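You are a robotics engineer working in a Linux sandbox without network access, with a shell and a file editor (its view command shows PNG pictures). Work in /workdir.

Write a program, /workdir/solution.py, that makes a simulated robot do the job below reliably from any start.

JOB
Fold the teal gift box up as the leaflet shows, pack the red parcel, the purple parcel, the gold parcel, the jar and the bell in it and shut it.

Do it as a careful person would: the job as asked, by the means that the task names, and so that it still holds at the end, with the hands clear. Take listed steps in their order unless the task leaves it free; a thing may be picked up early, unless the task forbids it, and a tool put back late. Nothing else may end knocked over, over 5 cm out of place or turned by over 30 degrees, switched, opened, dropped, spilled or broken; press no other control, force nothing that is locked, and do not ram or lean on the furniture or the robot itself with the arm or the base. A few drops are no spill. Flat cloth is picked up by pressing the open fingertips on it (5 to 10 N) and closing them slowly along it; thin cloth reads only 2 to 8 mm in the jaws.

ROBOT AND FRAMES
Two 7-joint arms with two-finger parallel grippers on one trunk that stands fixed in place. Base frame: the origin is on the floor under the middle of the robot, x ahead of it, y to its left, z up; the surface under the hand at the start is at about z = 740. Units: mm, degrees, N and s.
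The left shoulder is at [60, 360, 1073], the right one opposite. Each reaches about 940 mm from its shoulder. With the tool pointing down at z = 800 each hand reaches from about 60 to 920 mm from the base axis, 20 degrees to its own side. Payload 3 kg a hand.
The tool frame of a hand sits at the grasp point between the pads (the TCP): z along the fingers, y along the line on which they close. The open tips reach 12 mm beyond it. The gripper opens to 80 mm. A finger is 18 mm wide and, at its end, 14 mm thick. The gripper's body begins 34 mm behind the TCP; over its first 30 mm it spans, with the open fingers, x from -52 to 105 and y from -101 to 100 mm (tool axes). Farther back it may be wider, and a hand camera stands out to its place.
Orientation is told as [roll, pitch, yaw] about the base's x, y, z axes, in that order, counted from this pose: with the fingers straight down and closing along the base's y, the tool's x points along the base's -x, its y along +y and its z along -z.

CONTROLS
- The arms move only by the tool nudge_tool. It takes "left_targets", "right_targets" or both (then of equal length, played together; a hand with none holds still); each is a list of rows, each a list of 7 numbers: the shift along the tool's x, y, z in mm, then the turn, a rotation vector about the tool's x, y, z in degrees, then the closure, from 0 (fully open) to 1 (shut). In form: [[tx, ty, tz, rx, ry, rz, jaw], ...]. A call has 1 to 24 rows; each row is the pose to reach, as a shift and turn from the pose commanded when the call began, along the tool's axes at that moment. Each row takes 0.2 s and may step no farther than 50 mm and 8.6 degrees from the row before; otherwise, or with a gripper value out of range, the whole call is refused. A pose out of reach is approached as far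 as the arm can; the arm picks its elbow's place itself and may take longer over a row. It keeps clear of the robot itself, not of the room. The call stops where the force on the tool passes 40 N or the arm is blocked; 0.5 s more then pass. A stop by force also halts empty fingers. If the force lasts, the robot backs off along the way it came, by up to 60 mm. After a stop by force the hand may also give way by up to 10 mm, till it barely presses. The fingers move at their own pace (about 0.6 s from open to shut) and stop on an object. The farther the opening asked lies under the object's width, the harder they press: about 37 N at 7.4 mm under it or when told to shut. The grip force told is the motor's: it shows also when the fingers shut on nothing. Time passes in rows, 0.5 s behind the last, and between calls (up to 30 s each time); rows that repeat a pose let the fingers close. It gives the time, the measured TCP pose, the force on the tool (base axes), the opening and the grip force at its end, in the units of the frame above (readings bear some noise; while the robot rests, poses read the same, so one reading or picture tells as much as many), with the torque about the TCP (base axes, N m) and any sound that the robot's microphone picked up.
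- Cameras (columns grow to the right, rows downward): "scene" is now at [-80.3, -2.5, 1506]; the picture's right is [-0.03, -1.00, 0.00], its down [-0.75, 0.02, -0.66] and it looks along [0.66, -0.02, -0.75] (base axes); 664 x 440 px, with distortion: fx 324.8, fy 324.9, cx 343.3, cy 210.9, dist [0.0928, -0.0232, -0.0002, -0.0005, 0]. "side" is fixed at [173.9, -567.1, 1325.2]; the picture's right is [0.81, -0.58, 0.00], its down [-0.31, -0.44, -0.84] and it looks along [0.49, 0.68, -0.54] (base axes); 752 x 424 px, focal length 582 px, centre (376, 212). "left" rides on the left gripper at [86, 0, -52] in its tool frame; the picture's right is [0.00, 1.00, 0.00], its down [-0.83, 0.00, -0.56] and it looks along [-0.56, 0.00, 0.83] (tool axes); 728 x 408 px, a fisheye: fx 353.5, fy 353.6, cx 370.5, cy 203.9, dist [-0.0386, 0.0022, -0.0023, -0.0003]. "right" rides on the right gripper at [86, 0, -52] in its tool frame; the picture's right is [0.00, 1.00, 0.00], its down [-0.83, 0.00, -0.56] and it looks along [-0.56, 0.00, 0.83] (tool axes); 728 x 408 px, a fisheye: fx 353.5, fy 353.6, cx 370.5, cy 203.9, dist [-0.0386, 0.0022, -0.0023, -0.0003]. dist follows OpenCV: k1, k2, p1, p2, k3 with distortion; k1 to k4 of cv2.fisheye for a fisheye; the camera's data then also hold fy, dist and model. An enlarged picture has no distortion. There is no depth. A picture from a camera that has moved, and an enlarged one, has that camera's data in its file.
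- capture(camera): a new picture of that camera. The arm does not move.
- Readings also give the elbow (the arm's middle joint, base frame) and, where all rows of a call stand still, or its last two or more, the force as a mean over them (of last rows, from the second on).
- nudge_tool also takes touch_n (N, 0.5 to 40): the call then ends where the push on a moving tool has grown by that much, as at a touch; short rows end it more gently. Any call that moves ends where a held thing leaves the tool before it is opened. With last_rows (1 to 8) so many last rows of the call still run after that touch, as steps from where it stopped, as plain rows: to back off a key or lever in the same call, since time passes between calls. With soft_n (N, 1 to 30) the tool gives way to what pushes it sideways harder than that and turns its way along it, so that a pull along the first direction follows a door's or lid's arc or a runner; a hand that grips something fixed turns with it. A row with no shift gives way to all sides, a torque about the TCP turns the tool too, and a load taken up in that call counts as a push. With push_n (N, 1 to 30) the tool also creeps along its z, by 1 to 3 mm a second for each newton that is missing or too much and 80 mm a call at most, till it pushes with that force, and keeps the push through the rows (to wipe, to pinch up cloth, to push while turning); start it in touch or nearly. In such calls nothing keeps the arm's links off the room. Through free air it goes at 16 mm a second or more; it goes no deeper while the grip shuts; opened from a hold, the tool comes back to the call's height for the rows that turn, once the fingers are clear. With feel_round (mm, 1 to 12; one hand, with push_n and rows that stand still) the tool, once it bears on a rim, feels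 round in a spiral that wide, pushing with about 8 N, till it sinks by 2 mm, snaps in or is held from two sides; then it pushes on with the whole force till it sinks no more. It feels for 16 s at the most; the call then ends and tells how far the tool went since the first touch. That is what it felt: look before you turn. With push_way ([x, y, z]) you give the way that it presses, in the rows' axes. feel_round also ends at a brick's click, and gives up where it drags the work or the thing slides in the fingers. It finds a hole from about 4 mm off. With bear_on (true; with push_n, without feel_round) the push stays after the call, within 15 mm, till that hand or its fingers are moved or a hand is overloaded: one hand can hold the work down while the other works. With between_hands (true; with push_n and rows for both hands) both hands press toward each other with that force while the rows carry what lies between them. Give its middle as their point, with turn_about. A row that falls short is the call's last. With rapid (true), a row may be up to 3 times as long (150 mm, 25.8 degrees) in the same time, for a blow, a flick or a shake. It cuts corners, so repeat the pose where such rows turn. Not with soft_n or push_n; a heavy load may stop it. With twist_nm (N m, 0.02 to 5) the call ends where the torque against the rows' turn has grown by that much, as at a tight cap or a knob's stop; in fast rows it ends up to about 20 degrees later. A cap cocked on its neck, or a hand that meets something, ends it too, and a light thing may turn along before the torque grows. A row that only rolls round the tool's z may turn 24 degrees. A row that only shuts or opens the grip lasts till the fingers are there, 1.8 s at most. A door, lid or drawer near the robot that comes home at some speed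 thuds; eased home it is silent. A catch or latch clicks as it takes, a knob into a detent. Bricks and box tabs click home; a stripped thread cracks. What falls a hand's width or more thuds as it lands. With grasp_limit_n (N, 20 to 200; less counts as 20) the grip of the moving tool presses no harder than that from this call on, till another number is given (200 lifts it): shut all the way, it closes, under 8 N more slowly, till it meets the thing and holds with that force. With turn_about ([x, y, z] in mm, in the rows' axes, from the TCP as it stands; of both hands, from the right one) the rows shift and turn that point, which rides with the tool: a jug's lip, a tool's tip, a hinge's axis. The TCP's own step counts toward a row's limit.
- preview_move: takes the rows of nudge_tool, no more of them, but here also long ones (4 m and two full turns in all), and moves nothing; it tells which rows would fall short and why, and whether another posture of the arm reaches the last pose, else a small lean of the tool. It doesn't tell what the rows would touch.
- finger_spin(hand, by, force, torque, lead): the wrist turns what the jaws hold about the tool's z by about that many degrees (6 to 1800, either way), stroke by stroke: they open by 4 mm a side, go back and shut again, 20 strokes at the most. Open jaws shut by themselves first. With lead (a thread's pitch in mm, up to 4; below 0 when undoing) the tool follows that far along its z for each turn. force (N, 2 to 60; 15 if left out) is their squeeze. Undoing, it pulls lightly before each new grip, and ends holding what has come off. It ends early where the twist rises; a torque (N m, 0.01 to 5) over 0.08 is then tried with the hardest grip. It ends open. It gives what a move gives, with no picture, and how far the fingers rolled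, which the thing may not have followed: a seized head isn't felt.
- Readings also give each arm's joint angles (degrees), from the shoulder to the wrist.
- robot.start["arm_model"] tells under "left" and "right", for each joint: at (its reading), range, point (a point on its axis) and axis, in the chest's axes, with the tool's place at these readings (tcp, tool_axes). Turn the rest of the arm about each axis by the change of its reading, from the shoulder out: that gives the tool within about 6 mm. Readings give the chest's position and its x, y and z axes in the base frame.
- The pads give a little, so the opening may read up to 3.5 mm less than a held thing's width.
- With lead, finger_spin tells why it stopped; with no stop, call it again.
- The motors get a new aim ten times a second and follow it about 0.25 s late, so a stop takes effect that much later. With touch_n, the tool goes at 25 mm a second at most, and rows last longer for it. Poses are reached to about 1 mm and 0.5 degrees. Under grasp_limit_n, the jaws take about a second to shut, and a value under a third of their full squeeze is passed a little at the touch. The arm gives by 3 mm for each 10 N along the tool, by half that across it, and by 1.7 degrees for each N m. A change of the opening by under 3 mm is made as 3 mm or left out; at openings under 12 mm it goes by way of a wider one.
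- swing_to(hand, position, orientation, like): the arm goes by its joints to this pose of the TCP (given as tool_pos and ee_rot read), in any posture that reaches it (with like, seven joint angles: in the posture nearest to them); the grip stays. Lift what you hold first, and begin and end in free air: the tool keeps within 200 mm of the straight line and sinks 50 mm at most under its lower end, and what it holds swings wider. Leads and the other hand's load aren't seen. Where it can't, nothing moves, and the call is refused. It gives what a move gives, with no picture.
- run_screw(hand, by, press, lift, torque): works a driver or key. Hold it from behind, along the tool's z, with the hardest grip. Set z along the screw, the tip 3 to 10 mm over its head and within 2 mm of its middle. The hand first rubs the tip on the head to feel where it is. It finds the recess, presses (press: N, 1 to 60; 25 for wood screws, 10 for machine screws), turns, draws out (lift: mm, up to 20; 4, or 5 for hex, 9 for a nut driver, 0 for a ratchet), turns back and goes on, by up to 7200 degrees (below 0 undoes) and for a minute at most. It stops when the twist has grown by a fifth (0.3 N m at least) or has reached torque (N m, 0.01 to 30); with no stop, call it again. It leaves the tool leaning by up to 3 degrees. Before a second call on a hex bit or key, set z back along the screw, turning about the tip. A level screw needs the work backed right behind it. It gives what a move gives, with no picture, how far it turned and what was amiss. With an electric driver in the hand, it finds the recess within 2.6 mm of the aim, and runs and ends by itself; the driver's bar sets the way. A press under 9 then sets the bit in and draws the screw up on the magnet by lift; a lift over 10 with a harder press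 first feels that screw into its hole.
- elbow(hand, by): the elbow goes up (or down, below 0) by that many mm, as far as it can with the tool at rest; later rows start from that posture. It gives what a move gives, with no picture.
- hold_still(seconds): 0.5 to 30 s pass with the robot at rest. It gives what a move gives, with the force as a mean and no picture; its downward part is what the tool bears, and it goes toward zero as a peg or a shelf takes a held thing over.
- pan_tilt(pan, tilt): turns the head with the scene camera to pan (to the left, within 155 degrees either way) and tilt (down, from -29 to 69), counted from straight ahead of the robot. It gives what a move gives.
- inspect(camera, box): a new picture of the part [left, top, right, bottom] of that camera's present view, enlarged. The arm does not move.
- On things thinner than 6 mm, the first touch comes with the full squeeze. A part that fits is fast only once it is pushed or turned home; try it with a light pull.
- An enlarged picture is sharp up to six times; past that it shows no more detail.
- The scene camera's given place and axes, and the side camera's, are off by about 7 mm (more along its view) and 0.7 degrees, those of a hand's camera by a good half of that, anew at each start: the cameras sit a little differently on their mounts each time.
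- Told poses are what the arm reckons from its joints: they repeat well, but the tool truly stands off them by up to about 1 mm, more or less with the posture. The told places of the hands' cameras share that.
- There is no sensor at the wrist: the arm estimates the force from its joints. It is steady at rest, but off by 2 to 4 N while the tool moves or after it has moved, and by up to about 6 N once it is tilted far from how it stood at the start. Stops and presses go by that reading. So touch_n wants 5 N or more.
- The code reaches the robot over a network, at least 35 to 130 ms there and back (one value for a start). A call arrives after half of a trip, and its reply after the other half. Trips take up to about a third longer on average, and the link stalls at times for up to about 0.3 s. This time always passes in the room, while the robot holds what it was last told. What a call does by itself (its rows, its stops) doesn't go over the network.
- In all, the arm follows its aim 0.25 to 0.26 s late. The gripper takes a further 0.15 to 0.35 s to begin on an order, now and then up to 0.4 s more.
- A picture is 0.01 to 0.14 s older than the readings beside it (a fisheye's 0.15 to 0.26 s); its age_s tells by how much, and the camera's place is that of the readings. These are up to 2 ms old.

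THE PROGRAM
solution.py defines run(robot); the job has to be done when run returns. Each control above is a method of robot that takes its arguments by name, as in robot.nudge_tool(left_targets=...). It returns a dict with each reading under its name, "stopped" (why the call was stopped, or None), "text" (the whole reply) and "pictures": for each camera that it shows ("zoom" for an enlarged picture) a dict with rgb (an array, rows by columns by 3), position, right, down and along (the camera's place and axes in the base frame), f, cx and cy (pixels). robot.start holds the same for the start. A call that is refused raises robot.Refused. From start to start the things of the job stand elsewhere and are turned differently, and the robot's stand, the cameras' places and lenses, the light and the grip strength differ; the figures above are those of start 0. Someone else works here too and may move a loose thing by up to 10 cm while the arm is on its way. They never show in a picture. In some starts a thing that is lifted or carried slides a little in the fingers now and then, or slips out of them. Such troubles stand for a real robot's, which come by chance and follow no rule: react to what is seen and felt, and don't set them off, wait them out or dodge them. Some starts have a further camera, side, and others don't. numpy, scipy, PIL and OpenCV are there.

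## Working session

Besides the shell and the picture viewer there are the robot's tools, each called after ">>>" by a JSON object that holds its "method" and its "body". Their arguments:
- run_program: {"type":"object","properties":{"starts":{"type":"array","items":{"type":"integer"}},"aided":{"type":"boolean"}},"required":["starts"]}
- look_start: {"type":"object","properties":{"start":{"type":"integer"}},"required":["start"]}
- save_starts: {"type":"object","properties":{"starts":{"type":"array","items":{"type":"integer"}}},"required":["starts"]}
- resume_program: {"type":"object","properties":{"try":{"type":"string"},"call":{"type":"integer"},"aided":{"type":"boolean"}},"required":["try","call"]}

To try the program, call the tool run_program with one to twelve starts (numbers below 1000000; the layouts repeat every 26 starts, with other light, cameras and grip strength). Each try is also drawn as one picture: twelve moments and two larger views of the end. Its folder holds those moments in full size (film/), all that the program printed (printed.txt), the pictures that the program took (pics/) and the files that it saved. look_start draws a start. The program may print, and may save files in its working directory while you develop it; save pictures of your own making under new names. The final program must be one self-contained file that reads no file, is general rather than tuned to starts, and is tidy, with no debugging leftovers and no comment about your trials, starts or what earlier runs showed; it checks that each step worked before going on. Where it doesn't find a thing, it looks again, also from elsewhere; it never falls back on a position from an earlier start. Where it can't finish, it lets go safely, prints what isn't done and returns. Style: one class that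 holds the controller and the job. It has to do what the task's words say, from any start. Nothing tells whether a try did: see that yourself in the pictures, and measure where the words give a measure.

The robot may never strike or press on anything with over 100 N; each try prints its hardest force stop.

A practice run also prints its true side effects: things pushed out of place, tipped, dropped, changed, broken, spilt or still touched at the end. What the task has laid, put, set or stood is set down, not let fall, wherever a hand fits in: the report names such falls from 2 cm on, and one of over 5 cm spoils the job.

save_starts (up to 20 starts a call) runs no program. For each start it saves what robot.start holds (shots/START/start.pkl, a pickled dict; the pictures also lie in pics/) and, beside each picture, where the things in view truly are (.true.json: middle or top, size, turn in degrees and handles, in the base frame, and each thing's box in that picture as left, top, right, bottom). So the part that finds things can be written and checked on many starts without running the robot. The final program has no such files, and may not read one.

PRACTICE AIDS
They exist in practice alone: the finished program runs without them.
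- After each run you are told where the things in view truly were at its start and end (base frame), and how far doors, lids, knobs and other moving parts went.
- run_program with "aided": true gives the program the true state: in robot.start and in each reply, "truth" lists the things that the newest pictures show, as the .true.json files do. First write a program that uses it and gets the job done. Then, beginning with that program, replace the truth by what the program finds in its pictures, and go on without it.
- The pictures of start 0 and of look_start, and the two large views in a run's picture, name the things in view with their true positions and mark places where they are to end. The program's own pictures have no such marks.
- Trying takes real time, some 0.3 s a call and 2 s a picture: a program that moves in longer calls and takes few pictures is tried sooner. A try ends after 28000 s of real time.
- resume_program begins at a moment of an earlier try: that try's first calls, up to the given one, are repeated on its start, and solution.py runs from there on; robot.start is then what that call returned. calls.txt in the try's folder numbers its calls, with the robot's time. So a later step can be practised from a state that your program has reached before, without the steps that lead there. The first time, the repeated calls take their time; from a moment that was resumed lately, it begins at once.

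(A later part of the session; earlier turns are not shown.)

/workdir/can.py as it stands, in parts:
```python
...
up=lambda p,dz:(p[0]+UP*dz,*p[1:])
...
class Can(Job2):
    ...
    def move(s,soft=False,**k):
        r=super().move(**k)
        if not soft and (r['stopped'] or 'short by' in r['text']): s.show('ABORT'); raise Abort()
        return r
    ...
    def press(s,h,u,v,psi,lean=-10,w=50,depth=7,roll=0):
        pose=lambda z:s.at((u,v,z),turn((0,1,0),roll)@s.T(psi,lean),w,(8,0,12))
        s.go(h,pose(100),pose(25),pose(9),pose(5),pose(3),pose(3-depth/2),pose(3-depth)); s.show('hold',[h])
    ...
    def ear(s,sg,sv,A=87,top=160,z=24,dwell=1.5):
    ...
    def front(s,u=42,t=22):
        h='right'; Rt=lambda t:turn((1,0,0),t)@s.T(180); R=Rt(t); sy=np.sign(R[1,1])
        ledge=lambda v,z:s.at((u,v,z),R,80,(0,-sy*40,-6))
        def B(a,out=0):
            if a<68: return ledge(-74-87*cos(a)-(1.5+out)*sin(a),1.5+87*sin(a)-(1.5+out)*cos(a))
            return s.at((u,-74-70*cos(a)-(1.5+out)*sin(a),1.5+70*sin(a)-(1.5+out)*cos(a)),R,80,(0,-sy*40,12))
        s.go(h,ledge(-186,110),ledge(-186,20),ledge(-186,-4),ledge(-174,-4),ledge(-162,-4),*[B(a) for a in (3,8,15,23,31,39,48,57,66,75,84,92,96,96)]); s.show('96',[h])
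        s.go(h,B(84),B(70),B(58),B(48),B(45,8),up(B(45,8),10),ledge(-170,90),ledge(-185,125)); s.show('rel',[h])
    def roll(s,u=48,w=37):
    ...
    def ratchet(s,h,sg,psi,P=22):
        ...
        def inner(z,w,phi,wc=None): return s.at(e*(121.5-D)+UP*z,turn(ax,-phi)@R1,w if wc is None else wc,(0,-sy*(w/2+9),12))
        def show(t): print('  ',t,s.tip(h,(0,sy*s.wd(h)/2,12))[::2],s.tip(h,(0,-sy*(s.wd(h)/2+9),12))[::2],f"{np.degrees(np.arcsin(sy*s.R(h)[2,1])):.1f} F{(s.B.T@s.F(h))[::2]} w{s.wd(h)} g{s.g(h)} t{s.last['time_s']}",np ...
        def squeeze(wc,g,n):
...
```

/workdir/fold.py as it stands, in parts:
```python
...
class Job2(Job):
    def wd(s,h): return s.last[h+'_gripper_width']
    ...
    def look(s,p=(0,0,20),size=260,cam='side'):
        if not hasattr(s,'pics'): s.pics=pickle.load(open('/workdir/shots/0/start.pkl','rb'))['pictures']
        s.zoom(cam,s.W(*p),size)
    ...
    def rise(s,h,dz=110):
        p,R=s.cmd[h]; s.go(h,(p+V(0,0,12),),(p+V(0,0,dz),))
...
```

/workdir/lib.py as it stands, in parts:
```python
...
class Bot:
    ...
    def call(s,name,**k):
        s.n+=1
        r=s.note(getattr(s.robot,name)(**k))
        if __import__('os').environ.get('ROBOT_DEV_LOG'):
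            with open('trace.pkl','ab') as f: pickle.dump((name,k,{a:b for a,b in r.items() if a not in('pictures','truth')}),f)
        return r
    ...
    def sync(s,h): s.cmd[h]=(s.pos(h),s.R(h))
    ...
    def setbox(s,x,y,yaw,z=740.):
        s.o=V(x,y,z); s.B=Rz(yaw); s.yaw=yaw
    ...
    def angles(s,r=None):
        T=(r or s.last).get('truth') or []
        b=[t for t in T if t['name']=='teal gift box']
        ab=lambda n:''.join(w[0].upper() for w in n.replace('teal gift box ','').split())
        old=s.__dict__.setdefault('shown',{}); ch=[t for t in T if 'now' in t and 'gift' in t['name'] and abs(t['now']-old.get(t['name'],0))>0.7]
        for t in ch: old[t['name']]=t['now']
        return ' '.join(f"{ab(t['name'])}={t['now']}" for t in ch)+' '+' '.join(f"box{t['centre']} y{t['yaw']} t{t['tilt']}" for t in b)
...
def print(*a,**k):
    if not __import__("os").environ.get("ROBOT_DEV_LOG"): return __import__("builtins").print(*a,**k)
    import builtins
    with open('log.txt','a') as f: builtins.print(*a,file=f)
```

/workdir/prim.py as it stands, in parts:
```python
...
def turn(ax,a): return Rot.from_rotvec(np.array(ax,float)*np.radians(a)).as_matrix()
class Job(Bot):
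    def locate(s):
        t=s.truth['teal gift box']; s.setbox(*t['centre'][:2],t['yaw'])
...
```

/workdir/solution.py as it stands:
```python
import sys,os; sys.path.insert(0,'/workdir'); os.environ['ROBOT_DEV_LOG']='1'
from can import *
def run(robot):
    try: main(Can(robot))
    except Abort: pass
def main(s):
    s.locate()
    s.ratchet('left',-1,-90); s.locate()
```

View /workdir/view/leaf1.png

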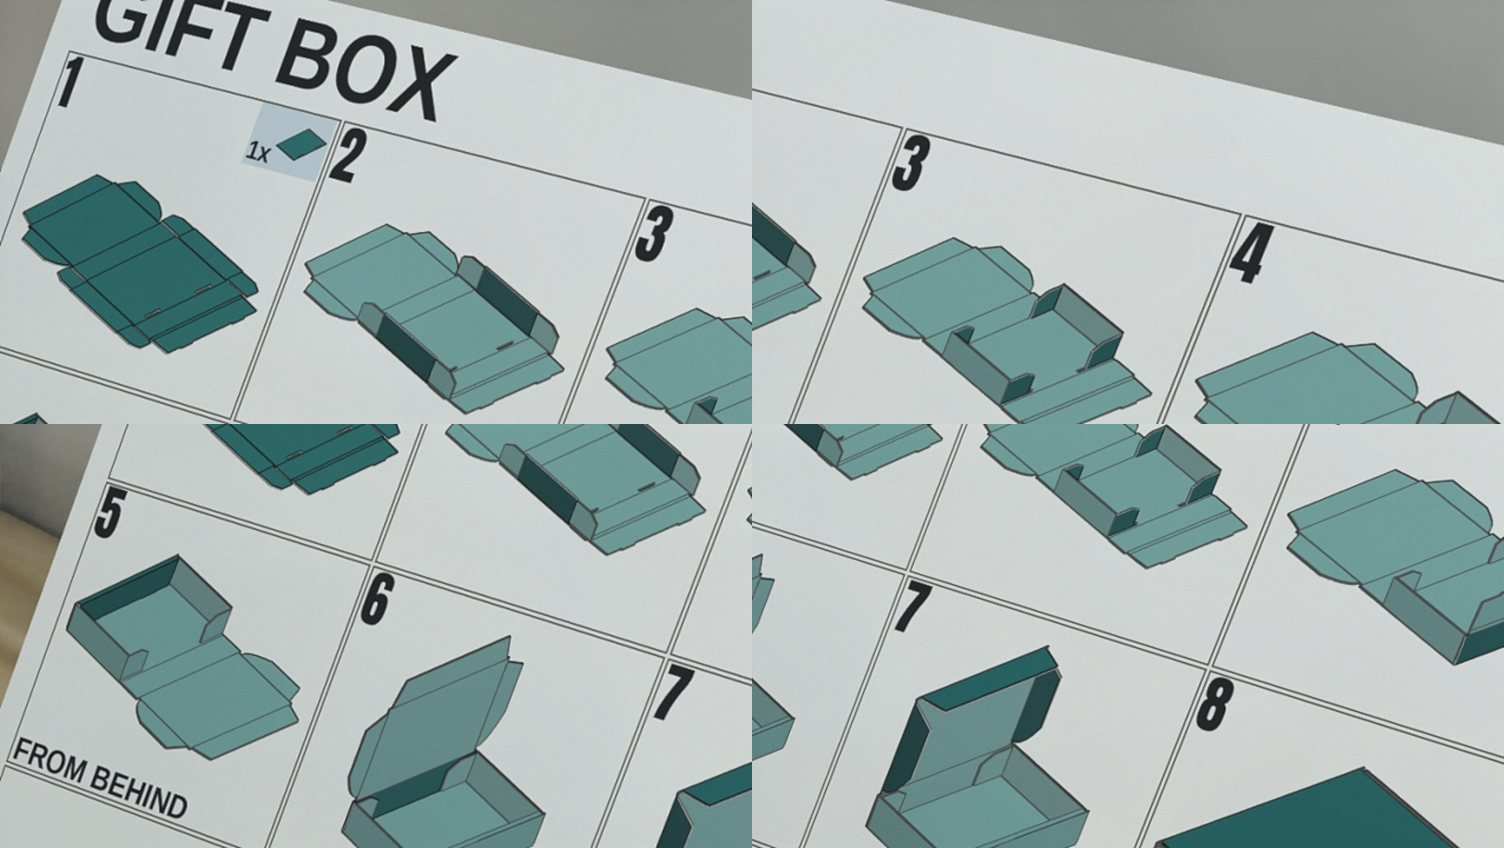

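View /workdir/start0/pics/000_scene.png

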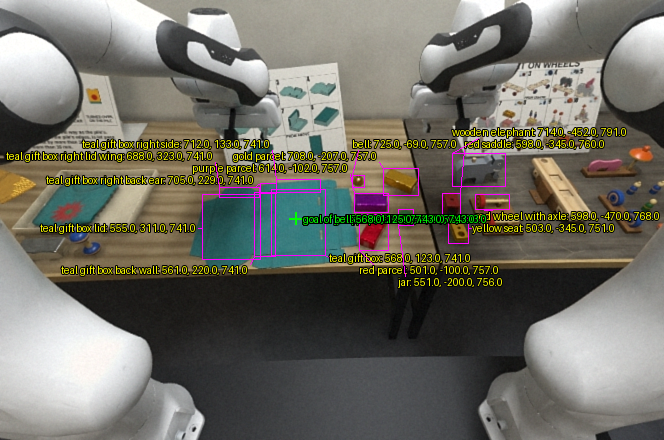

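```bash
cd /workdir; cat fold.py; cat runs/038_start0/solution.py; ./q 200; ls runs | tail -5; cat arm.py
```

```text
from prim import *
L=44.5
class Job2(Job):
    def wd(s,h): return s.last[h+'_gripper_width']
    def move(s,**k):
        r=super().move(**k)
        if 'short' in r['text']:
            print('  SHORT',[l for l in r['text'].split('\n') if 'short' in l][0][:200])
            for h in ('left','right'):
                if k.get(h) and np.linalg.norm(s.pos(h)-s.cmd[h][0])>12: s.sync(h)
        return r
    def look(s,p=(0,0,20),size=260,cam='side'):
        if not hasattr(s,'pics'): s.pics=pickle.load(open('/workdir/shots/0/start.pkl','rb'))['pictures']
        s.zoom(cam,s.W(*p),size)
    def rock(s,h,sg,D=9,P=24):
        H=V(sg*121.5,0,0); e=V(sg,0,0); ax=np.cross(UP,e); R1=s.T(-90); sy=np.sign(R1[:,1]@e)
        def inner(z,w,phi,wc): return s.at(H-e*D+UP*z,turn(ax,-phi)@R1,wc,(0,-sy*(w/2+9),12))
        def show(t): print('  ',t,s.tip(h,(0,sy*s.wd(h)/2,12)),s.tip(h,(0,-sy*(s.wd(h)/2+9),12)),f"{np.degrees(np.arcsin(sy*s.R(h)[2,1])):.1f} F{s.B.T@s.F(h)} w{s.wd(h)} g{s.g(h)}",s.angles())
        w=L+3+D-9
        s.go(h,*[inner(z,w,-2,w) for z in (70,30,12,7,5,3.5,2,0,-2)]); show('touch')
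        zt=s.tip(h,(0,-sy*(w/2+9),12))[2]; k=np.clip(s.F(h)[2]/(zt+2),1.8,3); zi=zt-P/k
        wc=w-3.2
        s.go(h,inner(zi,w,-2,w),inner(zi,w,-2,wc),step=3); show(f'press k{k:.1f}')
        for i in range(4):
            if s.g(h)>11: break
            wc-=3.2; s.go(h,(None,None,J(wc))); show('sq')
        w=s.wd(h)+2
        s.go(h,*[inner(zi,w,phi,wc) for phi in (2,6,10,14,18,22,22,22,22,22)]); show('rocked'); ok=s.g(h)>3
        s.go(h,inner(zi,w,14,wc),inner(zi,w,7,wc),inner(3,w,6,w+6),inner(6,w,6,w+6),inner(12,w,6,w+6),inner(70,w,0,w+6)); show('rel')
        return ok
    def sides(s,a0=12,top=142,w=50):
        def push(sg,a,out=0):
            c=min(5,1.75/sin(min(a,90)))-out
            if a<90: r,z=L*cos(a)+1.5*sin(a),max(3,1.5+L*sin(a)-1.5*cos(a)-7-a/45)
            else: r,z=(L-9)*cos(a)+1.5*sin(a),1.5+(L-9)*sin(a)-1.5*cos(a)
            if a>90: z-=c*sin(a-90); c*=cos(a-90)
            R=turn((0,sg,0),2)@s.T(-90*sg,-10*min(1,max(0,a-a0)/50))
            return s.at((sg*(121.5+r-c),sg*50,z),R,w,(0,w/2*np.sign(R[0,1]*sg),12))
        up=lambda p,dz:(p[0]+UP*dz,*p[1:])
        both=lambda f:s.move(left=f(1),right=f(-1))
        both(lambda sg:[up(push(sg,a0,11),dz) for dz in (90,25,8,2,0)]); s.show('down')
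        both(lambda sg:[push(sg,a0,5),push(sg,a0,2),*[push(sg,a) for a in (a0,a0+3,a0+7,a0+12,30,38,46)]]); s.show('45')
        both(lambda sg:[push(sg,a) for a in np.linspace(55,top,10)]); s.show('top')
        s.call('hold_still',seconds=5); s.show('held')
        both(lambda sg:[push(sg,120),push(sg,100),push(sg,80,3),push(sg,70,6),up(push(sg,70,6),70)]); s.show('rel')
    def pinch(s,h,sg,v,lean,psi):
        R=s.T(psi,lean); P=lambda u,z,w:s.at((sg*u,v,z),R,w,(0,0,12))
        s.go(h,P(126,100,36),P(126,28,36),P(122,28,36),P(122,28,0)); s.show('pinch',[h])
    def unpinch(s,h):
        p,R=s.cmd[h]; s.go(h,(p,R,J(36)),(p+UP*75,))
    def ear(s,h,su,sv,psi0,top=150,r=38,out=6,dwell=4):
        way=su*sv
        def P(a,back=0,z=27):
            d=V(-su*sin(a),sv*cos(a),0); m=V(su*cos(a),sv*sin(a),0)
            R=s.T(psi0+way*(a*.5-7.5)); mm=Rz(way*(a*.5-7.5+45))@V(su,0,0)
            off=V(-8.5*np.sign(R[:,0]@mm),-12*np.sign(R[:,1]@mm),12)
            return s.at(V(su*(121.5+out),sv*71,z)+d*r+m*(1.5+back),R,0,off)
        s.go(h,P(0,8,100),P(0,8),*[P(a) for a in np.linspace(5,top,11)]); s.show('ear',[h])
        s.call('hold_still',seconds=dwell)
        s.go(h,P(top-17),P(top-34),P(top-51),P(top-68,3),P(top-68,3,100)); s.show('rel',[h])
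    def hold(s,h,u,v,psi,lean,w=60,depth=8):
        R=s.T(psi,lean); off=(8*np.sign(-lean),0,12)
        pose=lambda z:s.at((u,v,z),R,w,off)
        s.go(h,pose(100),pose(25),pose(9),pose(5),pose(3),pose(3-depth/2),pose(3-depth)); s.show('hold',[h])
    def rise(s,h,dz=110):
        p,R=s.cmd[h]; s.go(h,(p+V(0,0,12),),(p+V(0,0,dz),))
    def side(s,h,sg,a0=9,top=143,w=50,v=50):
        def push(a,out=0):
            c=min(7,2.6/sin(min(a,90)))-out
            if a<90: r,z=L*cos(a)+1.5*sin(a),max(3,1.5+L*sin(a)-1.5*cos(a)-5-a/22)
            else: r,z=(L-9)*cos(a)+1.5*sin(a),1.5+(L-9)*sin(a)-1.5*cos(a)
            if a>90: z-=c*sin(a-90)/2; c*=cos(a-90)
            R=turn((0,sg,0),2)@s.T(-90,-10*min(1,max(0,a-a0)/50))
            return s.at((sg*(121.5+r-c),v,z),R,w,(0,w/2*np.sign(R[0,1]*sg),12))
        up=lambda p,dz:(p[0]+UP*dz,*p[1:])
        s.go(h,*[up(push(a0,13),dz) for dz in (90,25,8,2,0)],push(a0,7),push(a0,3),*[push(a) for a in (a0,a0+4,a0+9,a0+15,31,38,46)]); s.show('45',[h])
        s.go(h,*[push(a) for a in np.linspace(55,top,10)]); s.show('top',[h])
        s.call('hold_still',seconds=4)
        s.go(h,push(120),push(100),push(80,3),push(70,6),up(push(70,6),70)); s.show('rel',[h])
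    def ear(s,h,su,sv,psi0,top=147,r=36,z=26,a0=45,dwell=4,down=4):
        way=su*sv
        def P(a,z,w): return s.at(V(su*121.5,sv*71,z)+V(-su*sin(a),sv*cos(a),0)*r,s.T(psi0+way*a),w,(0,0,12))
        def Q(z,w): return s.at(V(su*124,sv*(71+r),z),s.T(psi0+way*a0),w,(0,0,12))
        s.go(h,Q(90,40),Q(z,40),P(a0/2,z,40)[:1],P(a0,z,40),P(a0,z,0)); s.show('grip',[h])
        s.go(h,P(a0,z-down,0),*[P(a,z-down,0) for a in np.linspace(a0,top,13)[1:]]); s.show('top',[h])
        s.call('hold_still',seconds=dwell)
        s.go(h,*[P(a,z-down,0) for a in np.linspace(top,90,8)[1:]],P(90,z,0),P(90,z,24),P(90,90,24)); s.show('rel',[h])
    def front(s,u=-38):
        s.pinch('left',1,20,-15,-90); s.locate()
        p0,R=s.cmd['left']; E=V(0,-1,0); ax=np.cross(UP,E)
        def B(a,c,tilt,zmin=4,w=80):
            z=1.5+95*sin(a)-1.5*cos(a)-5-a/20; Rr=turn(ax,-tilt)@s.T(0)
            return s.at((u,-74-95*cos(a)-1.5*sin(a)+c,max(z,zmin)),Rr,w,(0,w/2*np.sign(Rr[:,1]@E),12))
        up=lambda p,dz:(p[0]+UP*dz,*p[1:])
        s.move(left=[(p0+UP*30,)]*5,right=[up(B(5,-8,-7),dz) for dz in (90,25,8,2,0)]); s.show('down')
        s.go('right',B(5,-3,-7),B(5,2,-7),B(5,6,-7),B(9,6,-5),B(13,6,-3)); s.show('edge')
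        s.move(left=[(p0+UP*20,),(p0+UP*10,),(p0-UP*1,)],right=[B(17,6,0),B(21,6,0),B(26,5,0)]); s.show('26')
        s.go('right',*[B(a,4,0) for a in np.linspace(33,95,10)]); s.show('95'); s.look()
        s.call('hold_still',seconds=2)
        s.go('right',B(80,0,0),B(65,0,0),B(50,-4,0),up(B(50,-4,0),45)); s.show('rel')
    def roll(s,u=-38,w=44):
        Rr=s.T(0); sy=np.sign(Rr[1,1])
        def A(v,z,wc=w,back=0): return s.at((u,v,z),Rr,wc,(0,sy*(w/2+back),12))
        def up(a,c=0): return A(-74-87*cos(a)-1.5*sin(a)+c,1.5+87*sin(a)-1.5*cos(a),back=10)
        s.go('right',A(-160,130,back=10),A(-160,62,back=10),*[up(a) for a in (50,60,70,80,90)]); s.show('up')
        def over(t):   # t: angle of the inner wall past upright
            top=min(t,90)*0.8 if t<110 else 72+min(18,(t-110)*.6)
            hv,hz=-74+7*sin(top),46.5+7*cos(top)
            if t<90: return A(hv+37*sin(t)-1.5*cos(t),hz+37*cos(t)+1.5*sin(t),back=10)
            return A(hv+27*sin(t)-1.5*cos(t),hz+27*cos(t)+1.5*sin(t))
        for ts in ((10,20,30,40,50),(60,70,80,89),(98,106,114),(122,130,136)):
            s.go('right',*[over(t) for t in ts]); s.show(f'over {ts[-1]}')
        s.look()
        for wc,z in ((32,22),(20,19),(0,18)):
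            s.go('right',s.at((u,-70.5,z),Rr,wc,(0,0,12))); s.show(f'w{wc} g{s.g("right")}')
        s.look()
import sys,os; sys.path.insert(0,'/workdir'); os.environ['ROBOT_DEV_LOG']='1'
from can import *
def run(robot):
    print(time.strftime('%T'))
    try: main(Can(robot))
    except Abort: pass
    print(time.strftime('%T'))
def main(s):
    s.locate()
    s.rock('left',-1,-90); s.locate()
    s.go('left',s.at((-150,70,110),s.T(-90,-10),50))
    s.press('right',-25,-58,90,-10,w=0,roll=4,depth=8); s.locate()
    s.side('left',-1,s.ang('left side'),52)
    s.rise('right',110); s.go('right',s.at((-60,-300,200),s.T(90),60)); s.locate()
    s.carry([V(510,180,0),V(490,195,-30),V(475,205,-60),V(480,190,-90)]); s.locate()
    s.move(right=[s.park('right')])
    s.rock('left',1,90); s.locate()
    s.press('left',-55,15,0); s.locate()
    s.side('right',1,s.ang('right side'),-35); s.locate()
    s.ear(1,-1); s.locate(); s.ear(1,1); s.locate()
    s.rise('left',70); s.go('left',s.at((-140,0,110),s.T(45),50))
    s.press('right',55,0,180); s.locate()
    s.ear(-1,1); s.locate(); s.ear(-1,-1); s.locate(); s.look()
    s.rise('right',100); s.sync('right')
    s.move(right=[s.at((120,-150,130),s.T(180),80)],left=[s.at((-80,30,120),s.T(-60),40)]); s.locate()
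    s.press('left',-55,40,-60,lean=0,w=40); s.locate()
    s.front(); s.locate(); s.roll(); s.look()
16:37:31
== 041_start16
 touch [-171. 0.8] [-111.8 3.6] -2.7 F[-3.7 13.5] w50.2 g0.0 t4.8 [ 29 -7 -13 -8] box[494, 215, 741] y-5.0 t0
 close [-164.7 1.8] [-111.4 3.8] -2.1 F[-0.8 1.1] w44.4 g0.1 t6.5 [ 29 -7 -13 -6] box[496, 215, 742] y-5.0 t0
 sq [-164.2 0.6] [-111.1 3.3] -3.0 F[-4.8 23.2] w44.1 g6.6 t8.5 [ 30 -8 -13 -8] box[496, 215, 741] y-5.0 t0
 sq [-163.9 0.5] [-111.4 3.4] -3.1 F[-4.1 23.1] w43.6 g12.9 t14.3 [ 30 -8 -12 -8] box[496, 215, 741] y-5.0 t0
 top [-154.1 28.6] [-110.7 3.9] 29.7 F[-5.7 23. ] w40.9 g7.1 t19.5 [-4 22 -1 42] LS=38.3 box[497, 215, 741] y-5.0 t0
 back [-177.3 3.3] [-111.2 5.6] -2.0 F[ 0.9 -0.8] w57.1 g0.1 t22.3 [ 29 -9 -20 -7] LS=14.9 box[500, 215, 742] y-4.0 t0
 est [499.1 214.6 740. ]
 close [-163.8 1.8] [-107.7 3.7] -1.9 F[-0.6 -0.2] w47.1 g0.0 t24.1 [ 26 -7 -20 -5] box[500, 215, 741] y-4.0 t0
 sq [-163.2 0.2] [-107.6 3.2] -3.1 F[-6.8 24.7] w46.6 g5.6 t26.0 [ 29 -10 -20 -7] LS=13.2 box[501, 215, 741] y-4.0 t0
 sq [-162.7 0.3] [-107.3 3.3] -3.1 F[-5.6 22.7] w46.5 g13.6 t31.8 [ 30 -10 -19 -7] box[501, 215, 741] y-4.0 t0
 ph9 [-161.2 9.8] [-107.1 2.4] 7.7 F[-7.7 19.6] w45.6 g10.8 t33.3 [ 1 16 -16 11] LS=26.2 box[501, 214, 741] y-4.0 t0
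 ph20 [-157. 19.8] [-106.9 2.8] 18.7 F[-8.9 24.8] w43.9 g6.8 t34.9 [-6 24 -7 27] LS=40.5 box[501, 214, 741] y-4.0 t0
 sq [-156.5 19.6] [-108.5 3.2] 18.9 F[-8.4 25.2] w41.7 g10.2 t40.7 [-6 24 -7 28] box[502, 214, 741] y-4.0 t0
 top [-150.2 28.4] [-108.2 3.9] 30.3 F[-11.3 29.1] w39.6 g5.6 t42.1 [-8 25 -4 44] LS=55.1 box[502, 214, 741] y-4.0 t0
 back [-173.7 3.9] [-108.1 6.3] -2.1 F[-0.3 2.1] w56.7 g0.3 t45.0 [ 28 -10 -28 -5] LS=19.7 box[510, 214, 741] y-4.0 t0
 est [504.3 214.1 740. ]
 close [-154. 3.7] [-108.2 5.5] -2.2 F[-3.6 4.4] w36.8 g4.9 t46.8 [ 25 -8 -29 -4] LS=21.7 box[513, 213, 741] y-4.0 t0
 shut [-134.1 9.7] [-98.5 10.2] -0.7 F[-6.3 14.1] w26.6 g21.6 t48.0 [ 14 1 -28 1] LS=30.6 box[530, 211, 741] y-4.0 t0
== 041_start20
 touch [-171.1 1. ] [-111.5 3.8] -2.7 F[-2.2 15. ] w50.7 g0.0 t4.6 [ 6 6 -14 15] box[716, 222, 741] y-1.0 t0
 close [-165. 2.6] [-112.3 4.1] -1.7 F[-1.2 2. ] w43.7 g0.0 t5.8 [ 6 7 -13 17] box[717, 222, 741] y-1.0 t0
 sq [-163.6 1.5] [-111.3 4. ] -2.8 F[-7.3 19.4] w43.3 g9.1 t7.8 [ 6 6 -14 15] box[718, 222, 741] y-1.0 t0
 sq [-163.1 1.5] [-111.2 3.9] -2.7 F[-7.1 19.2] w42.9 g19.3 t13.6 [ 6 6 -14 15] box[718, 222, 741] y-1.0 t0
 top [-152.3 29. ] [-110. 4.9] 29.7 F[-2.9 17.3] w39.6 g8.3 t18.9 [ 0 14 -4 65] LS=38.0 box[720, 222, 741] y-1.0 t0
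 back [-178.2 3.2] [-111.8 5.6] -2.1 F[0.9 1.6] w57.4 g0.1 t21.7 [ 5 7 -14 16] LS=14.5 box[722, 222, 741] y-1.0 t0
 est [721.9 221.9 740. ]
 close [-163.7 2.2] [-107.3 4.1] -2.0 F[-1.9 1.3] w47.4 g0.1 t23.4 [ 5 7 -14 17] box[724, 222, 741] y-1.0 t0
 sq [-161.9 1.2] [-107.5 3.8] -2.7 F[-7.7 19.4] w45.5 g5.9 t25.5 [ 5 7 -15 16] box[724, 222, 741] y-1.0 t0
 sq [-161.5 1.4] [-108.5 3.9] -2.7 F[-6.8 18.2] w44.0 g13.2 t26.9 [ 5 7 -15 16] box[724, 222, 741] y0.0 t0
 ph9 [-157.6 10.2] [-106.9 3. ] 8.0 F[-6.7 16.9] w42.2 g6.1 t28.4 [ 0 12 -10 33] LS=26.4 box[727, 222, 741] y0.0 t0
 sq [-157.6 10.3] [-108.3 3.4] 8.0 F[-6. 16.6] w40.7 g11.3 t29.8 [ 0 12 -10 33] box[727, 222, 741] y0.0 t0
 ph20 [-152.9 19.8] [-107.3 4.2] 18.9 F[-8.5 17.3] w39.2 g7.1 t31.2 [ 0 14 -6 50] LS=40.0 box[728, 221, 741] y0.0 t0
 sq [-152.1 19.8] [-107.6 4.6] 18.9 F[-9.5 18.4] w38.1 g12.6 t35.3 [ 0 14 -6 50] box[729, 221, 741] y-1.0 t0
 top [-146.4 27.8] [-107.2 4.9] 30.3 F[-8. 22.1] w36.3 g6.9 t36.7 [ 0 14 -4 67] LS=53.4 box[729, 221, 741] y-1.0 t0
 back [-174.4 4.5] [-108.1 7.1] -2.3 F[-0.9 3.4] w57.4 g0.1 t39.6 [ 6 6 -14 17] LS=15.4 box[736, 222, 741] y0.0 t0
 est [728.4 221.8 740. ]
 close [-153.4 4.8] [-109.3 6.4] -2.1 F[-2.7 4.5] w35.1 g0.1 t40.9 [ 5 7 -14 19] box[740, 224, 741] y1.0 t0
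 stopped: stopped in row 3 (left hand): the force on the tool passed its limit at 40 N (the readings are from after the stop)
#17 ABORT: l [-121.6 -0.5 25.1] F[-0.2 -1.3 0.9] w24.1 j[8, -12, 22, -67] | r [-114.1 -500.6 281.1] F[-0.2 -0.8 -0.4] w79.9 j[3, 0, 54, 8] || LS=25.1 box[757, 220, 741] y0.0 t0
039_start20
040_start13
040_start20
041_start16
041_start20
from lib import *
class Arm:
    def __init__(s,m,chest):
        s.at=np.radians(m['at']); s.rng=np.radians(m['range']); s.pt=np.array(m['point'])+chest; s.ax=np.array(m['axis']); s.ax/=np.linalg.norm(s.ax,axis=1)[:,None]
        s.tcp=np.array(m['tcp'])+chest; s.R=Rot.from_matrix(np.array(m['tool_axes']).T).as_matrix()
        s.K=[np.array([[0,-a[2],a[1]],[a[2],0,-a[0]],[-a[1],a[0],0]]) for a in s.ax]
    def fk(s,q):
        R=np.eye(3); t=np.zeros(3); P=[]; A=[]
        for i in range(7):
            P.append(R@s.pt[i]+t); A.append(R@s.ax[i]); d=q[i]-s.at[i]; K=s.K[i]
            Ri=np.eye(3)+np.sin(d)*K+(1-np.cos(d))*K@K
            t=t+R@(s.pt[i]-Ri@s.pt[i]); R=R@Ri
        return R@s.tcp+t,R@s.R,np.array(P),np.array(A)
    def ik(s,q,p,R,pull=0.0,home=None):
        q=q.copy()
        for it in range(200):
            t,Rt,P,A=s.fk(q)
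            e=np.r_[(p-t)/1000,Rot.from_matrix(R@Rt.T).as_rotvec()*0.3]
            n=np.linalg.norm(e)
            if n<3e-4: break
            J=np.vstack([np.cross(A,t-P).T/1000,A.T*0.3]); e*=min(1,0.04/n)
            Ji=J.T@np.linalg.inv(J@J.T+1e-4*np.eye(6))
            dq=Ji@e
            if pull: dq+=(np.eye(7)-Ji@J)@(home-q)*pull*min(1,n/0.04)
            q=np.clip(q+dq,s.rng[:,0],s.rng[:,1])
        return q,n*1000
    def rods(s,q,inward):
        t,R,P,A=s.fk(q); W=P[4]; f=A[4]*np.sign(A[4]@(W-P[3])); sd=A[5]*inward; z=R[:,2]; x=R[:,0]; y=R[:,1]
        return [(P[0],P[2],65),(P[3]-55*A[3],P[3]+55*A[3],60),(W-350*f,W-190*f,58),(W-180*f+55*sd,W+95*sd,38),(W-5*sd,W+80*sd,52),(W,t-207*z,52),
                (t-250*z,t-150*z,47),(t-128*z-55*y,t-128*z+55*y,42),(t-62*z-78*y,t-62*z+78*y,30),(t-92*z-75*y,t-92*z+75*y,33),
                (t-60*z+90*x,t-100*z+30*x,22),(t-60*z-36*x,t-60*z-36*x,25),(t-10*z-48*y,t-10*z+48*y,20)]
def balls(rods):
    C=[];r=[]
    for a,b,q in rods:
        n=int(np.linalg.norm(b-a)/25)+2; C.append(np.linspace(a,b,n)); r+=[q]*n
    return np.vstack(C),np.array(r)
def gap(A,B):
    return (np.linalg.norm(A[0][:,None]-B[0][None],axis=2)-A[1][:,None]-B[1][None]).min()
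```

```bash
cd /workdir
cat > c2.py <<'E'
from can import *
class C2(Can):
    def lift_side(s,h,sg,psi,P=22,D=10,tilt=20):
        e=V(sg,0,0); ax=np.cross(UP,e); R1=s.T(psi); sy=np.sign(R1[:,1]@e)
        def inner(z,w,phi,wc=None): return s.at(e*(121.5-D)+UP*z,turn(ax,-phi)@R1,w if wc is None else wc,(0,-sy*(w/2+9),12))
        def show(t): print('  ',t,s.tip(h,(0,sy*s.wd(h)/2,12))[::2],f"{np.degrees(np.arcsin(sy*s.R(h)[2,1])):.1f} F{(s.B.T@s.F(h))[::2]} w{s.wd(h)} g{s.g(h)} t{s.last['time_s']}",s.angles())
        w=51; wc=44
        s.go(h,*[inner(z,w,-2) for z in (70,30,12,7,5,3.5,2,0,-2)]); show('touch')
        zt=s.tip(h,(0,-sy*(w/2+9),12))[2]; k=np.clip(s.F(h)[2]/(zt+2),1.8,3); zi=zt-P/k
        s.go(h,inner(zt+.3,w,-2),inner(zt+.3,(w+wc)/2,-2,wc),inner(zt+.3,wc,-2))
        s.go(h,inner(zi,wc,-2),inner(zi,wc,-2,wc-3.2),step=4); wc-=3.2; show('sq')
        for i in range(2):
            if s.g(h)>12: break
            wc-=3.2; s.go(h,(None,None,J(wc))); show('sq')
        w=s.wd(h)+1
        s.go(h,inner(zi,w,31,wc),turn=1.5); show('top'); w=s.wd(h)
        s.call('hold_still',seconds=2.5)
        s.go(h,inner(zt,w,31,wc),inner(zt+2,w+4,31,57),inner(zt+2,57,31),inner(zt+12,57,0)); show('back')
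        def edge(a,w,wc,out=0,dz=0,d=8):
            t=min(tilt,90-a)
            return s.at(e*(121.5-5+L*cos(a)+1.5*sin(a)+out)+UP*(1.5+L*sin(a)-1.5*cos(a)+dz),turn(ax,t)@R1,wc,(0,sy*w/2,12-d))
        gap=lambda a:8*np.tan(np.radians(max(0,90-tilt-a)))+3/cos(max(0,90-tilt-a))
        s.go(h,edge(17,40,40,12,14),edge(17,40,40,10,4),edge(17,34,28,8,0),edge(17,28,28,5),edge(17,28,28,0),edge(17,28,28,-4)); show('under')
        s.go(h,edge(17,24,0,-4),edge(17,20,0,-4),edge(17,17,0,-4),grasp_limit_n=20); show('shut')
        s.go(h,*[edge(a,gap(a),0,-4,-1.5) for a in (22,27,32,38,45)]); show('45')
        s.go(h,*[edge(a,gap(a),0,-4,-1.5) for a in (52,60,68,76,83,90)]); show('90')
        s.go(h,edge(90,3,0,-4,-1.5),grasp_limit_n=200); show('firm')
        s.o=s.o-s.B@e*9
    def drag(s,h,path):
        p=s.loc(s.cmd[h][0]); R=s.B.T@s.cmd[h][1]; pose=lambda dz:s.at(p+UP*dz,R,0)
        cur=V(*s.o[:2],s.yaw); way=[pose(4)]
        for q in path:
            n=int(max(abs(q[2]-cur[2])/6,np.hypot(*(q-cur)[:2])/20))+1
            for x in np.linspace(cur,q,n+1)[1:]: s.setbox(*x); way.append(pose(4))
            cur=q
        s.go(h,*way,pose(1),pose(1)); s.show('carried',[h])
    def let_go(s,h,sg):
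        p=s.loc(s.cmd[h][0]); R=s.B.T@s.cmd[h][1]; e=V(sg,0,0)
        s.go(h,s.at(p,R,40),s.at(p+UP*70,R,40)); s.show('let go',[h])
    def side(s,h,sg,a0,v,psi=90,top=156,lean=0):
        R=s.T(psi,lean); sy=np.sign(R[0,1]*sg)
        def push(a,out=0):
            c=2+max(0,a-135)/10-out
            if a<90: r,z=L*cos(a)+1.5*sin(a),1.5+L*sin(a)-1.5*cos(a)-9
            else: r,z=(L-9)*cos(a)+1.5*sin(a),1.5+(L-9)*sin(a)-1.5*cos(a)
            if a>90: z-=c*sin(a-90); c*=cos(a-90)
            return s.at((sg*(121.5+r-c),v,z),R,0,(0,-sy*(13 if a<90 else 10),12))
        s.go(h,up(push(a0,16),70),push(a0,16),push(a0,5),*[push(a) for a in np.linspace(a0,136,10)]); s.show('136',[h])
        s.go(h,*[push(a) for a in np.linspace(141,top,4)]); s.show('top',[h])
        s.call('hold_still',seconds=2); s.show('held',[h])
        s.go(h,push(140),push(120),push(102),push(92,3),push(90,14),up(push(90,14),70)); s.show('rel',[h])
E
cat > solution.py <<'E'
import sys,os; sys.path.insert(0,'/workdir'); os.environ['ROBOT_DEV_LOG']='1'
from c2 import *
def run(robot):
    try: main(C2(robot))
    except Abort: pass
def main(s):
    s.locate(); first=abs(s.o[0]-568)<3
    s.lift_side('left',-1,-90)
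    if not first or s.wd('left')<1: return
    s.drag('left',[V(510,180,0),V(490,195,-30),V(475,205,-60),V(480,190,-90)]); s.let_go('left',-1); s.locate()
    s.go('left',s.at((-200,0,150),s.T(0),50))
    s.lift_side('right',1,90); s.let_go('right',1); s.locate()
    s.press('left',-55,15,0); s.locate()
    s.side('right',1,s.ang('right side'),-20); s.locate()
    s.ear(1,-1); s.locate(); s.ear(1,1); s.locate()
    s.rise('left',70); s.go('left',s.at((-170,0,110),s.T(90),0))
    s.press('right',55,0,180); s.locate()
    s.side('left',-1,s.ang('left side'),-20); s.locate()
    s.ear(-1,1); s.locate(); s.ear(-1,-1); s.locate(); s.look()
    s.rise('right',100); s.sync('right')
    s.move(right=[s.at((120,-150,130),s.T(180),80)],left=[s.at((-80,30,120),s.T(-60),40)]); s.locate()
    s.press('left',-55,40,-60,lean=0,w=40); s.locate()
    s.front(); s.locate(); s.roll(); s.look()
E
```

```text
(no output)
```

>>> {"method": "run_program", "body": {"starts": [0,16,20], "aided": true}}

```text
start 0: the program ran to its end; ended at 35 s after 13 calls; force stops 0; side effects: none; picture: runs/042_start0/film.png
truly, at the start (base frame, mm): teal gift box middle [568.0, 123.0, 741.0], turned 4.0 degrees; red parcel middle [501.0, -100.0, 757.0], turned 152.0 degrees; teal gift box inside top [568.0, 125.0, 743.0], turned 4.0 degrees; purple parcel middle [614.0, -102.0, 757.0], turned -93.0 degrees; gold parcel middle [708.0, -207.0, 757.0], turned -125.0 degrees; jar middle [551.0, -200.0, 756.0], turned 7.0 degrees; bell middle [725.0, -69.0, 757.0], turned 180.0 degrees; teal gift box right back ear middle [705.0, 229.0, 741.0], turned to 0.0 degrees (shut 90.0, open 0.0); red saddle middle [598.0, -345.0, 760.0], turned -5.0 degrees; teal gift box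 back wall middle [561.0, 220.0, 741.0], turned to -0.0 degrees (shut 90.0, open 0.0); teal gift box right lid wing middle [688.0, 323.0, 741.0], turned to 0.0 degrees (shut 90.0, open 0.0); teal gift box lid middle [555.0, 311.0, 741.0], turned to 0.0 degrees (shut 90.0, open 0.0); teal gift box right side middle [712.0, 133.0, 741.0], turned to 0.0 degrees (shut 90.0, open 0.0); wooden elephant middle [714.0, -452.0, 791.0], turned -86.0 degrees; red wheel with axle middle [598.0, -470.0, 768.0], turned -69.0 degrees; yellow seat middle [503.0, -345.0, 751.0], turned 3.0 degrees
truly, at the end (base frame, mm): teal gift box middle [523.0, 177.0, 742.0], turned -31.0 degrees; red parcel middle [501.0, -100.0, 757.0], turned 152.0 degrees; teal gift box inside top [524.0, 178.0, 743.0], turned -31.0 degrees; purple parcel middle [614.0, -102.0, 757.0], turned -93.0 degrees; gold parcel middle [708.0, -207.0, 757.0], turned -125.0 degrees; jar middle [551.0, -200.0, 756.0], turned 7.0 degrees; bell middle [725.0, -69.0, 757.0], turned 180.0 degrees; teal gift box left side middle [401.0, 251.0, 751.0], turned to 24.8 degrees (shut 90.0, open 0.0); teal gift box left back ear middle [452.0, 333.0, 751.0], turned to 0.1 degrees (shut 90.0, open 0.0); teal gift box left front ear middle [350.0, 166.0, 751.0], turned to -0.0 degrees (shut 90.0, open 0.0); teal gift box left lid wing middle [508.0, 410.0, 742.0], turned to 0.2 degrees (shut 90.0, open 0.0); teal gift box back wall middle [573.0, 259.0, 742.0], turned to -0.3 degrees (shut 90.0, open 0.0); teal gift box front wall middle [472.0, 94.0, 742.0], turned to 0.3 degrees (shut 90.0, open 0.0); teal gift box wall top middle [459.0, 72.0, 742.0], turned to -0.0 degrees (shut 90.0, open 0.0); teal gift box lid middle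 [621.0, 338.0, 741.0], turned to 0.2 degrees (shut 90.0, open 0.0); teal gift box inner wall middle [445.0, 51.0, 742.0], turned to -0.0 degrees (shut 90.0, open 0.0)
truly, parts that move: teal gift box right back ear turns from 90 (shut) to 0 (open) degrees: 0 at the start, 0 to 0 on the way, 0 at the end; teal gift box back wall turns from 90 (shut) to 0 (open) degrees: -0 at the start, -0.3 to 0.1 on the way, -0.3 at the end; teal gift box right lid wing turns from 90 (shut) to 0 (open) degrees: 0 at the start, 0 to 0 on the way, 0 at the end; teal gift box lid turns from 90 (shut) to 0 (open) degrees: 0 at the start, -0.1 to 0.2 on the way, 0.2 at the end; teal gift box right side turns from 90 (shut) to 0 (open) degrees: 0 at the start, 0 to 0 on the way, 0 at the end; teal gift box left side turns from 90 (shut) to 0 (open) degrees: 0 at the start, 0 to 51 on the way, 24.8 at the end; teal gift box left back ear turns from 90 (shut) to 0 (open) degrees: 0 at the start, 0 to 0.1 on the way, 0.1 at the end; teal gift box left front ear turns from 90 (shut) to 0 (open) degrees: 0 at the start, 0 to 0.1 on the way, -0 at the end

start 16: the program ran to its end; ended at 33 s after 12 calls; force stops 0; side effects: wish box left side is still touched; picture: runs/042_start16/film.png
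truly, at the start (base frame, mm): teal gift box middle [494.0, 215.0, 741.0], turned -5.0 degrees; red parcel middle [560.0, -41.0, 757.0], turned 110.0 degrees; teal gift box inside top [494.0, 217.0, 743.0], turned -5.0 degrees; purple parcel middle [629.0, -195.0, 757.0], turned 131.0 degrees; gold parcel middle [670.0, -65.0, 757.0], turned -3.0 degrees; jar middle [416.0, -87.0, 756.0], turned 151.0 degrees; bell middle [771.0, -152.0, 757.0], turned -109.0 degrees; teal gift box right side middle [638.0, 203.0, 741.0], turned to 0.0 degrees (shut 90.0, open 0.0); teal gift box right back ear middle [646.0, 299.0, 741.0], turned to 0.0 degrees (shut 90.0, open 0.0); teal gift box right front ear middle [630.0, 104.0, 741.0], turned to -0.0 degrees (shut 90.0, open 0.0); teal gift box back wall middle [502.0, 311.0, 741.0], turned to -0.0 degrees (shut 90.0, open 0.0); wish box leaflet middle [882.0, 186.0, 873.0], turned -94.0 degrees; red saddle middle [548.0, -295.0, 760.0], turned -5.0 degrees; wooden elephant middle [664.0, -402.0, 791.0], turned -86.0 degrees; teal gift box front wall middle [486.0, 118.0, 741.0], turned to -0.0 degrees (shut 90.0, open 0.0); teal gift box right lid wing middle [643.0, 395.0, 741.0], turned to 0.0 degrees (shut 90.0, open 0.0)
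truly, at the end (base frame, mm): teal gift box middle [525.0, 211.0, 744.0], turned -5.0 degrees; red parcel middle [560.0, -41.0, 757.0], turned 110.0 degrees; teal gift box inside top [525.0, 212.0, 745.0], turned -5.0 degrees; purple parcel middle [629.0, -195.0, 757.0], turned 131.0 degrees; gold parcel middle [670.0, -65.0, 757.0], turned -3.0 degrees; jar middle [416.0, -87.0, 756.0], turned 151.0 degrees; bell middle [771.0, -152.0, 757.0], turned -109.0 degrees; teal gift box left side middle [391.0, 222.0, 765.0], turned to 56.0 degrees (shut 90.0, open 0.0); teal gift box left back ear middle [399.0, 317.0, 765.0], turned to 0.1 degrees (shut 90.0, open 0.0); teal gift box left front ear middle [383.0, 123.0, 764.0], turned to 0.0 degrees (shut 90.0, open 0.0); teal gift box back wall middle [532.0, 307.0, 744.0], turned to -0.2 degrees (shut 90.0, open 0.0); teal gift box front wall middle [517.0, 114.0, 744.0], turned to 0.2 degrees (shut 90.0, open 0.0); teal gift box left lid wing middle [407.0, 412.0, 746.0], turned to 0.0 degrees (shut 90.0, open 0.0); teal gift box wall top middle [514.0, 88.0, 744.0], turned to -0.0 degrees (shut 90.0, open 0.0); teal gift box inner wall middle [512.0, 63.0, 744.0], turned to -0.0 degrees (shut 90.0, open 0.0); teal gift box lid middle [540.0, 398.0, 744.0], turned to 0.1 degrees (shut 90.0, open 0.0)
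truly, parts that move: teal gift box right side turns from 90 (shut) to 0 (open) degrees: 0 at the start, 0 to 0 on the way, 0 at the end; teal gift box right back ear turns from 90 (shut) to 0 (open) degrees: 0 at the start, 0 to 0 on the way, 0 at the end; teal gift box right front ear turns from 90 (shut) to 0 (open) degrees: -0 at the start, -0 to -0 on the way, -0 at the end; teal gift box back wall turns from 90 (shut) to 0 (open) degrees: -0 at the start, -0.2 to 0.1 on the way, -0.2 at the end; teal gift box front wall turns from 90 (shut) to 0 (open) degrees: -0 at the start, -0 to 0.2 on the way, 0.2 at the end; teal gift box right lid wing turns from 90 (shut) to 0 (open) degrees: 0 at the start, 0 to 0 on the way, 0 at the end; teal gift box left side turns from 90 (shut) to 0 (open) degrees: 0.1 at the start, -0 to 56 on the way, 56 at the end; teal gift box left back ear turns from 90 (shut) to 0 (open) degrees: 0 at the start, 0 to 0.1 on the way, 0.1 at the end

start 20: the program ran to its end; ended at 33 s after 12 calls; force stops 0; side effects: none; picture: runs/042_start20/film.png
truly, at the start (base frame, mm): teal gift box middle [716.0, 222.0, 741.0], turned -1.0 degrees; red parcel middle [679.0, -84.0, 757.0], turned -72.0 degrees; teal gift box inside top [716.0, 223.0, 743.0], turned -1.0 degrees; purple parcel middle [697.0, -227.0, 757.0], turned -68.0 degrees; gold parcel middle [885.0, -185.0, 757.0], turned 151.0 degrees; jar middle [613.0, -191.0, 756.0], turned 149.0 degrees; bell middle [778.0, -214.0, 757.0], turned -80.0 degrees; yellow seat middle [653.0, -345.0, 751.0], turned 3.0 degrees; red saddle middle [748.0, -345.0, 760.0], turned -5.0 degrees; red wheel with axle middle [668.0, -470.0, 768.0], turned -69.0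 degrees; teal gift box left side middle [572.0, 224.0, 741.0], turned to 0.0 degrees (shut 90.0, open 0.0); teal gift box left front ear middle [570.0, 125.0, 741.0], turned to -0.0 degrees (shut 90.0, open 0.0); red wheel with axle middle [748.0, -470.0, 768.0], turned -69.0 degrees; teal gift box front wall middle [714.0, 125.0, 741.0], turned to -0.0 degrees (shut 90.0, open 0.0); teal gift box left back ear middle [574.0, 321.0, 741.0], turned to 0.0 degrees (shut 90.0, open 0.0); teal gift box wall top middle [713.0, 99.0, 741.0], turned to -0.0 degrees (shut 90.0, open 0.0)
truly, at the end (base frame, mm): teal gift box middle [765.0, 221.0, 742.0], turned -1.0 degrees; red parcel middle [679.0, -84.0, 757.0], turned -72.0 degrees; teal gift box inside top [765.0, 223.0, 743.0], turned -1.0 degrees; purple parcel middle [697.0, -227.0, 757.0], turned -68.0 degrees; gold parcel middle [885.0, -185.0, 757.0], turned 151.0 degrees; jar middle [613.0, -191.0, 756.0], turned 149.0 degrees; bell middle [778.0, -214.0, 757.0], turned -80.0 degrees; teal gift box left side middle [622.0, 223.0, 746.0], turned to 10.5 degrees (shut 90.0, open 0.0); teal gift box left back ear middle [623.0, 319.0, 746.0], turned to 0.1 degrees (shut 90.0, open 0.0); teal gift box left front ear middle [621.0, 124.0, 746.0], turned to -0.0 degrees (shut 90.0, open 0.0); teal gift box back wall middle [766.0, 318.0, 742.0], turned to -0.1 degrees (shut 90.0, open 0.0); teal gift box front wall middle [764.0, 125.0, 742.0], turned to 0.0 degrees (shut 90.0, open 0.0); teal gift box left lid wing middle [633.0, 414.0, 742.0], turned to 0.1 degrees (shut 90.0, open 0.0); teal gift box wall top middle [764.0, 99.0, 742.0], turned to -0.0 degrees (shut 90.0, open 0.0); teal gift box inner wall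 middle [764.0, 73.0, 742.0], turned to -0.0 degrees (shut 90.0, open 0.0); teal gift box lid middle [767.0, 410.0, 741.0], turned to 0.1 degrees (shut 90.0, open 0.0)
truly, parts that move: teal gift box left side turns from 90 (shut) to 0 (open) degrees: 0 at the start, 0 to 14.6 on the way, 10.5 at the end; teal gift box left front ear turns from 90 (shut) to 0 (open) degrees: -0 at the start, -0 to 0.1 on the way, -0 at the end; teal gift box front wall turns from 90 (shut) to 0 (open) degrees: -0 at the start, -0 to 0.3 on the way, 0 at the end; teal gift box left back ear turns from 90 (shut) to 0 (open) degrees: 0 at the start, 0 to 0.1 on the way, 0.1 at the end; teal gift box wall top turns from 90 (shut) to 0 (open) degrees: -0 at the start, -0 to -0 on the way, -0 at the end; teal gift box back wall turns from 90 (shut) to 0 (open) degrees: 0 at the start, -0.5 to 0.1 on the way, -0.1 at the end; teal gift box left lid wing turns from 90 (shut) to 0 (open) degrees: 0 at the start, 0 to 0.1 on the way, 0.1 at the end; teal gift box inner wall turns from 90 (shut) to 0 (open) degrees: -0 at the start, -0 to -0 on the way, -0 at the end
```

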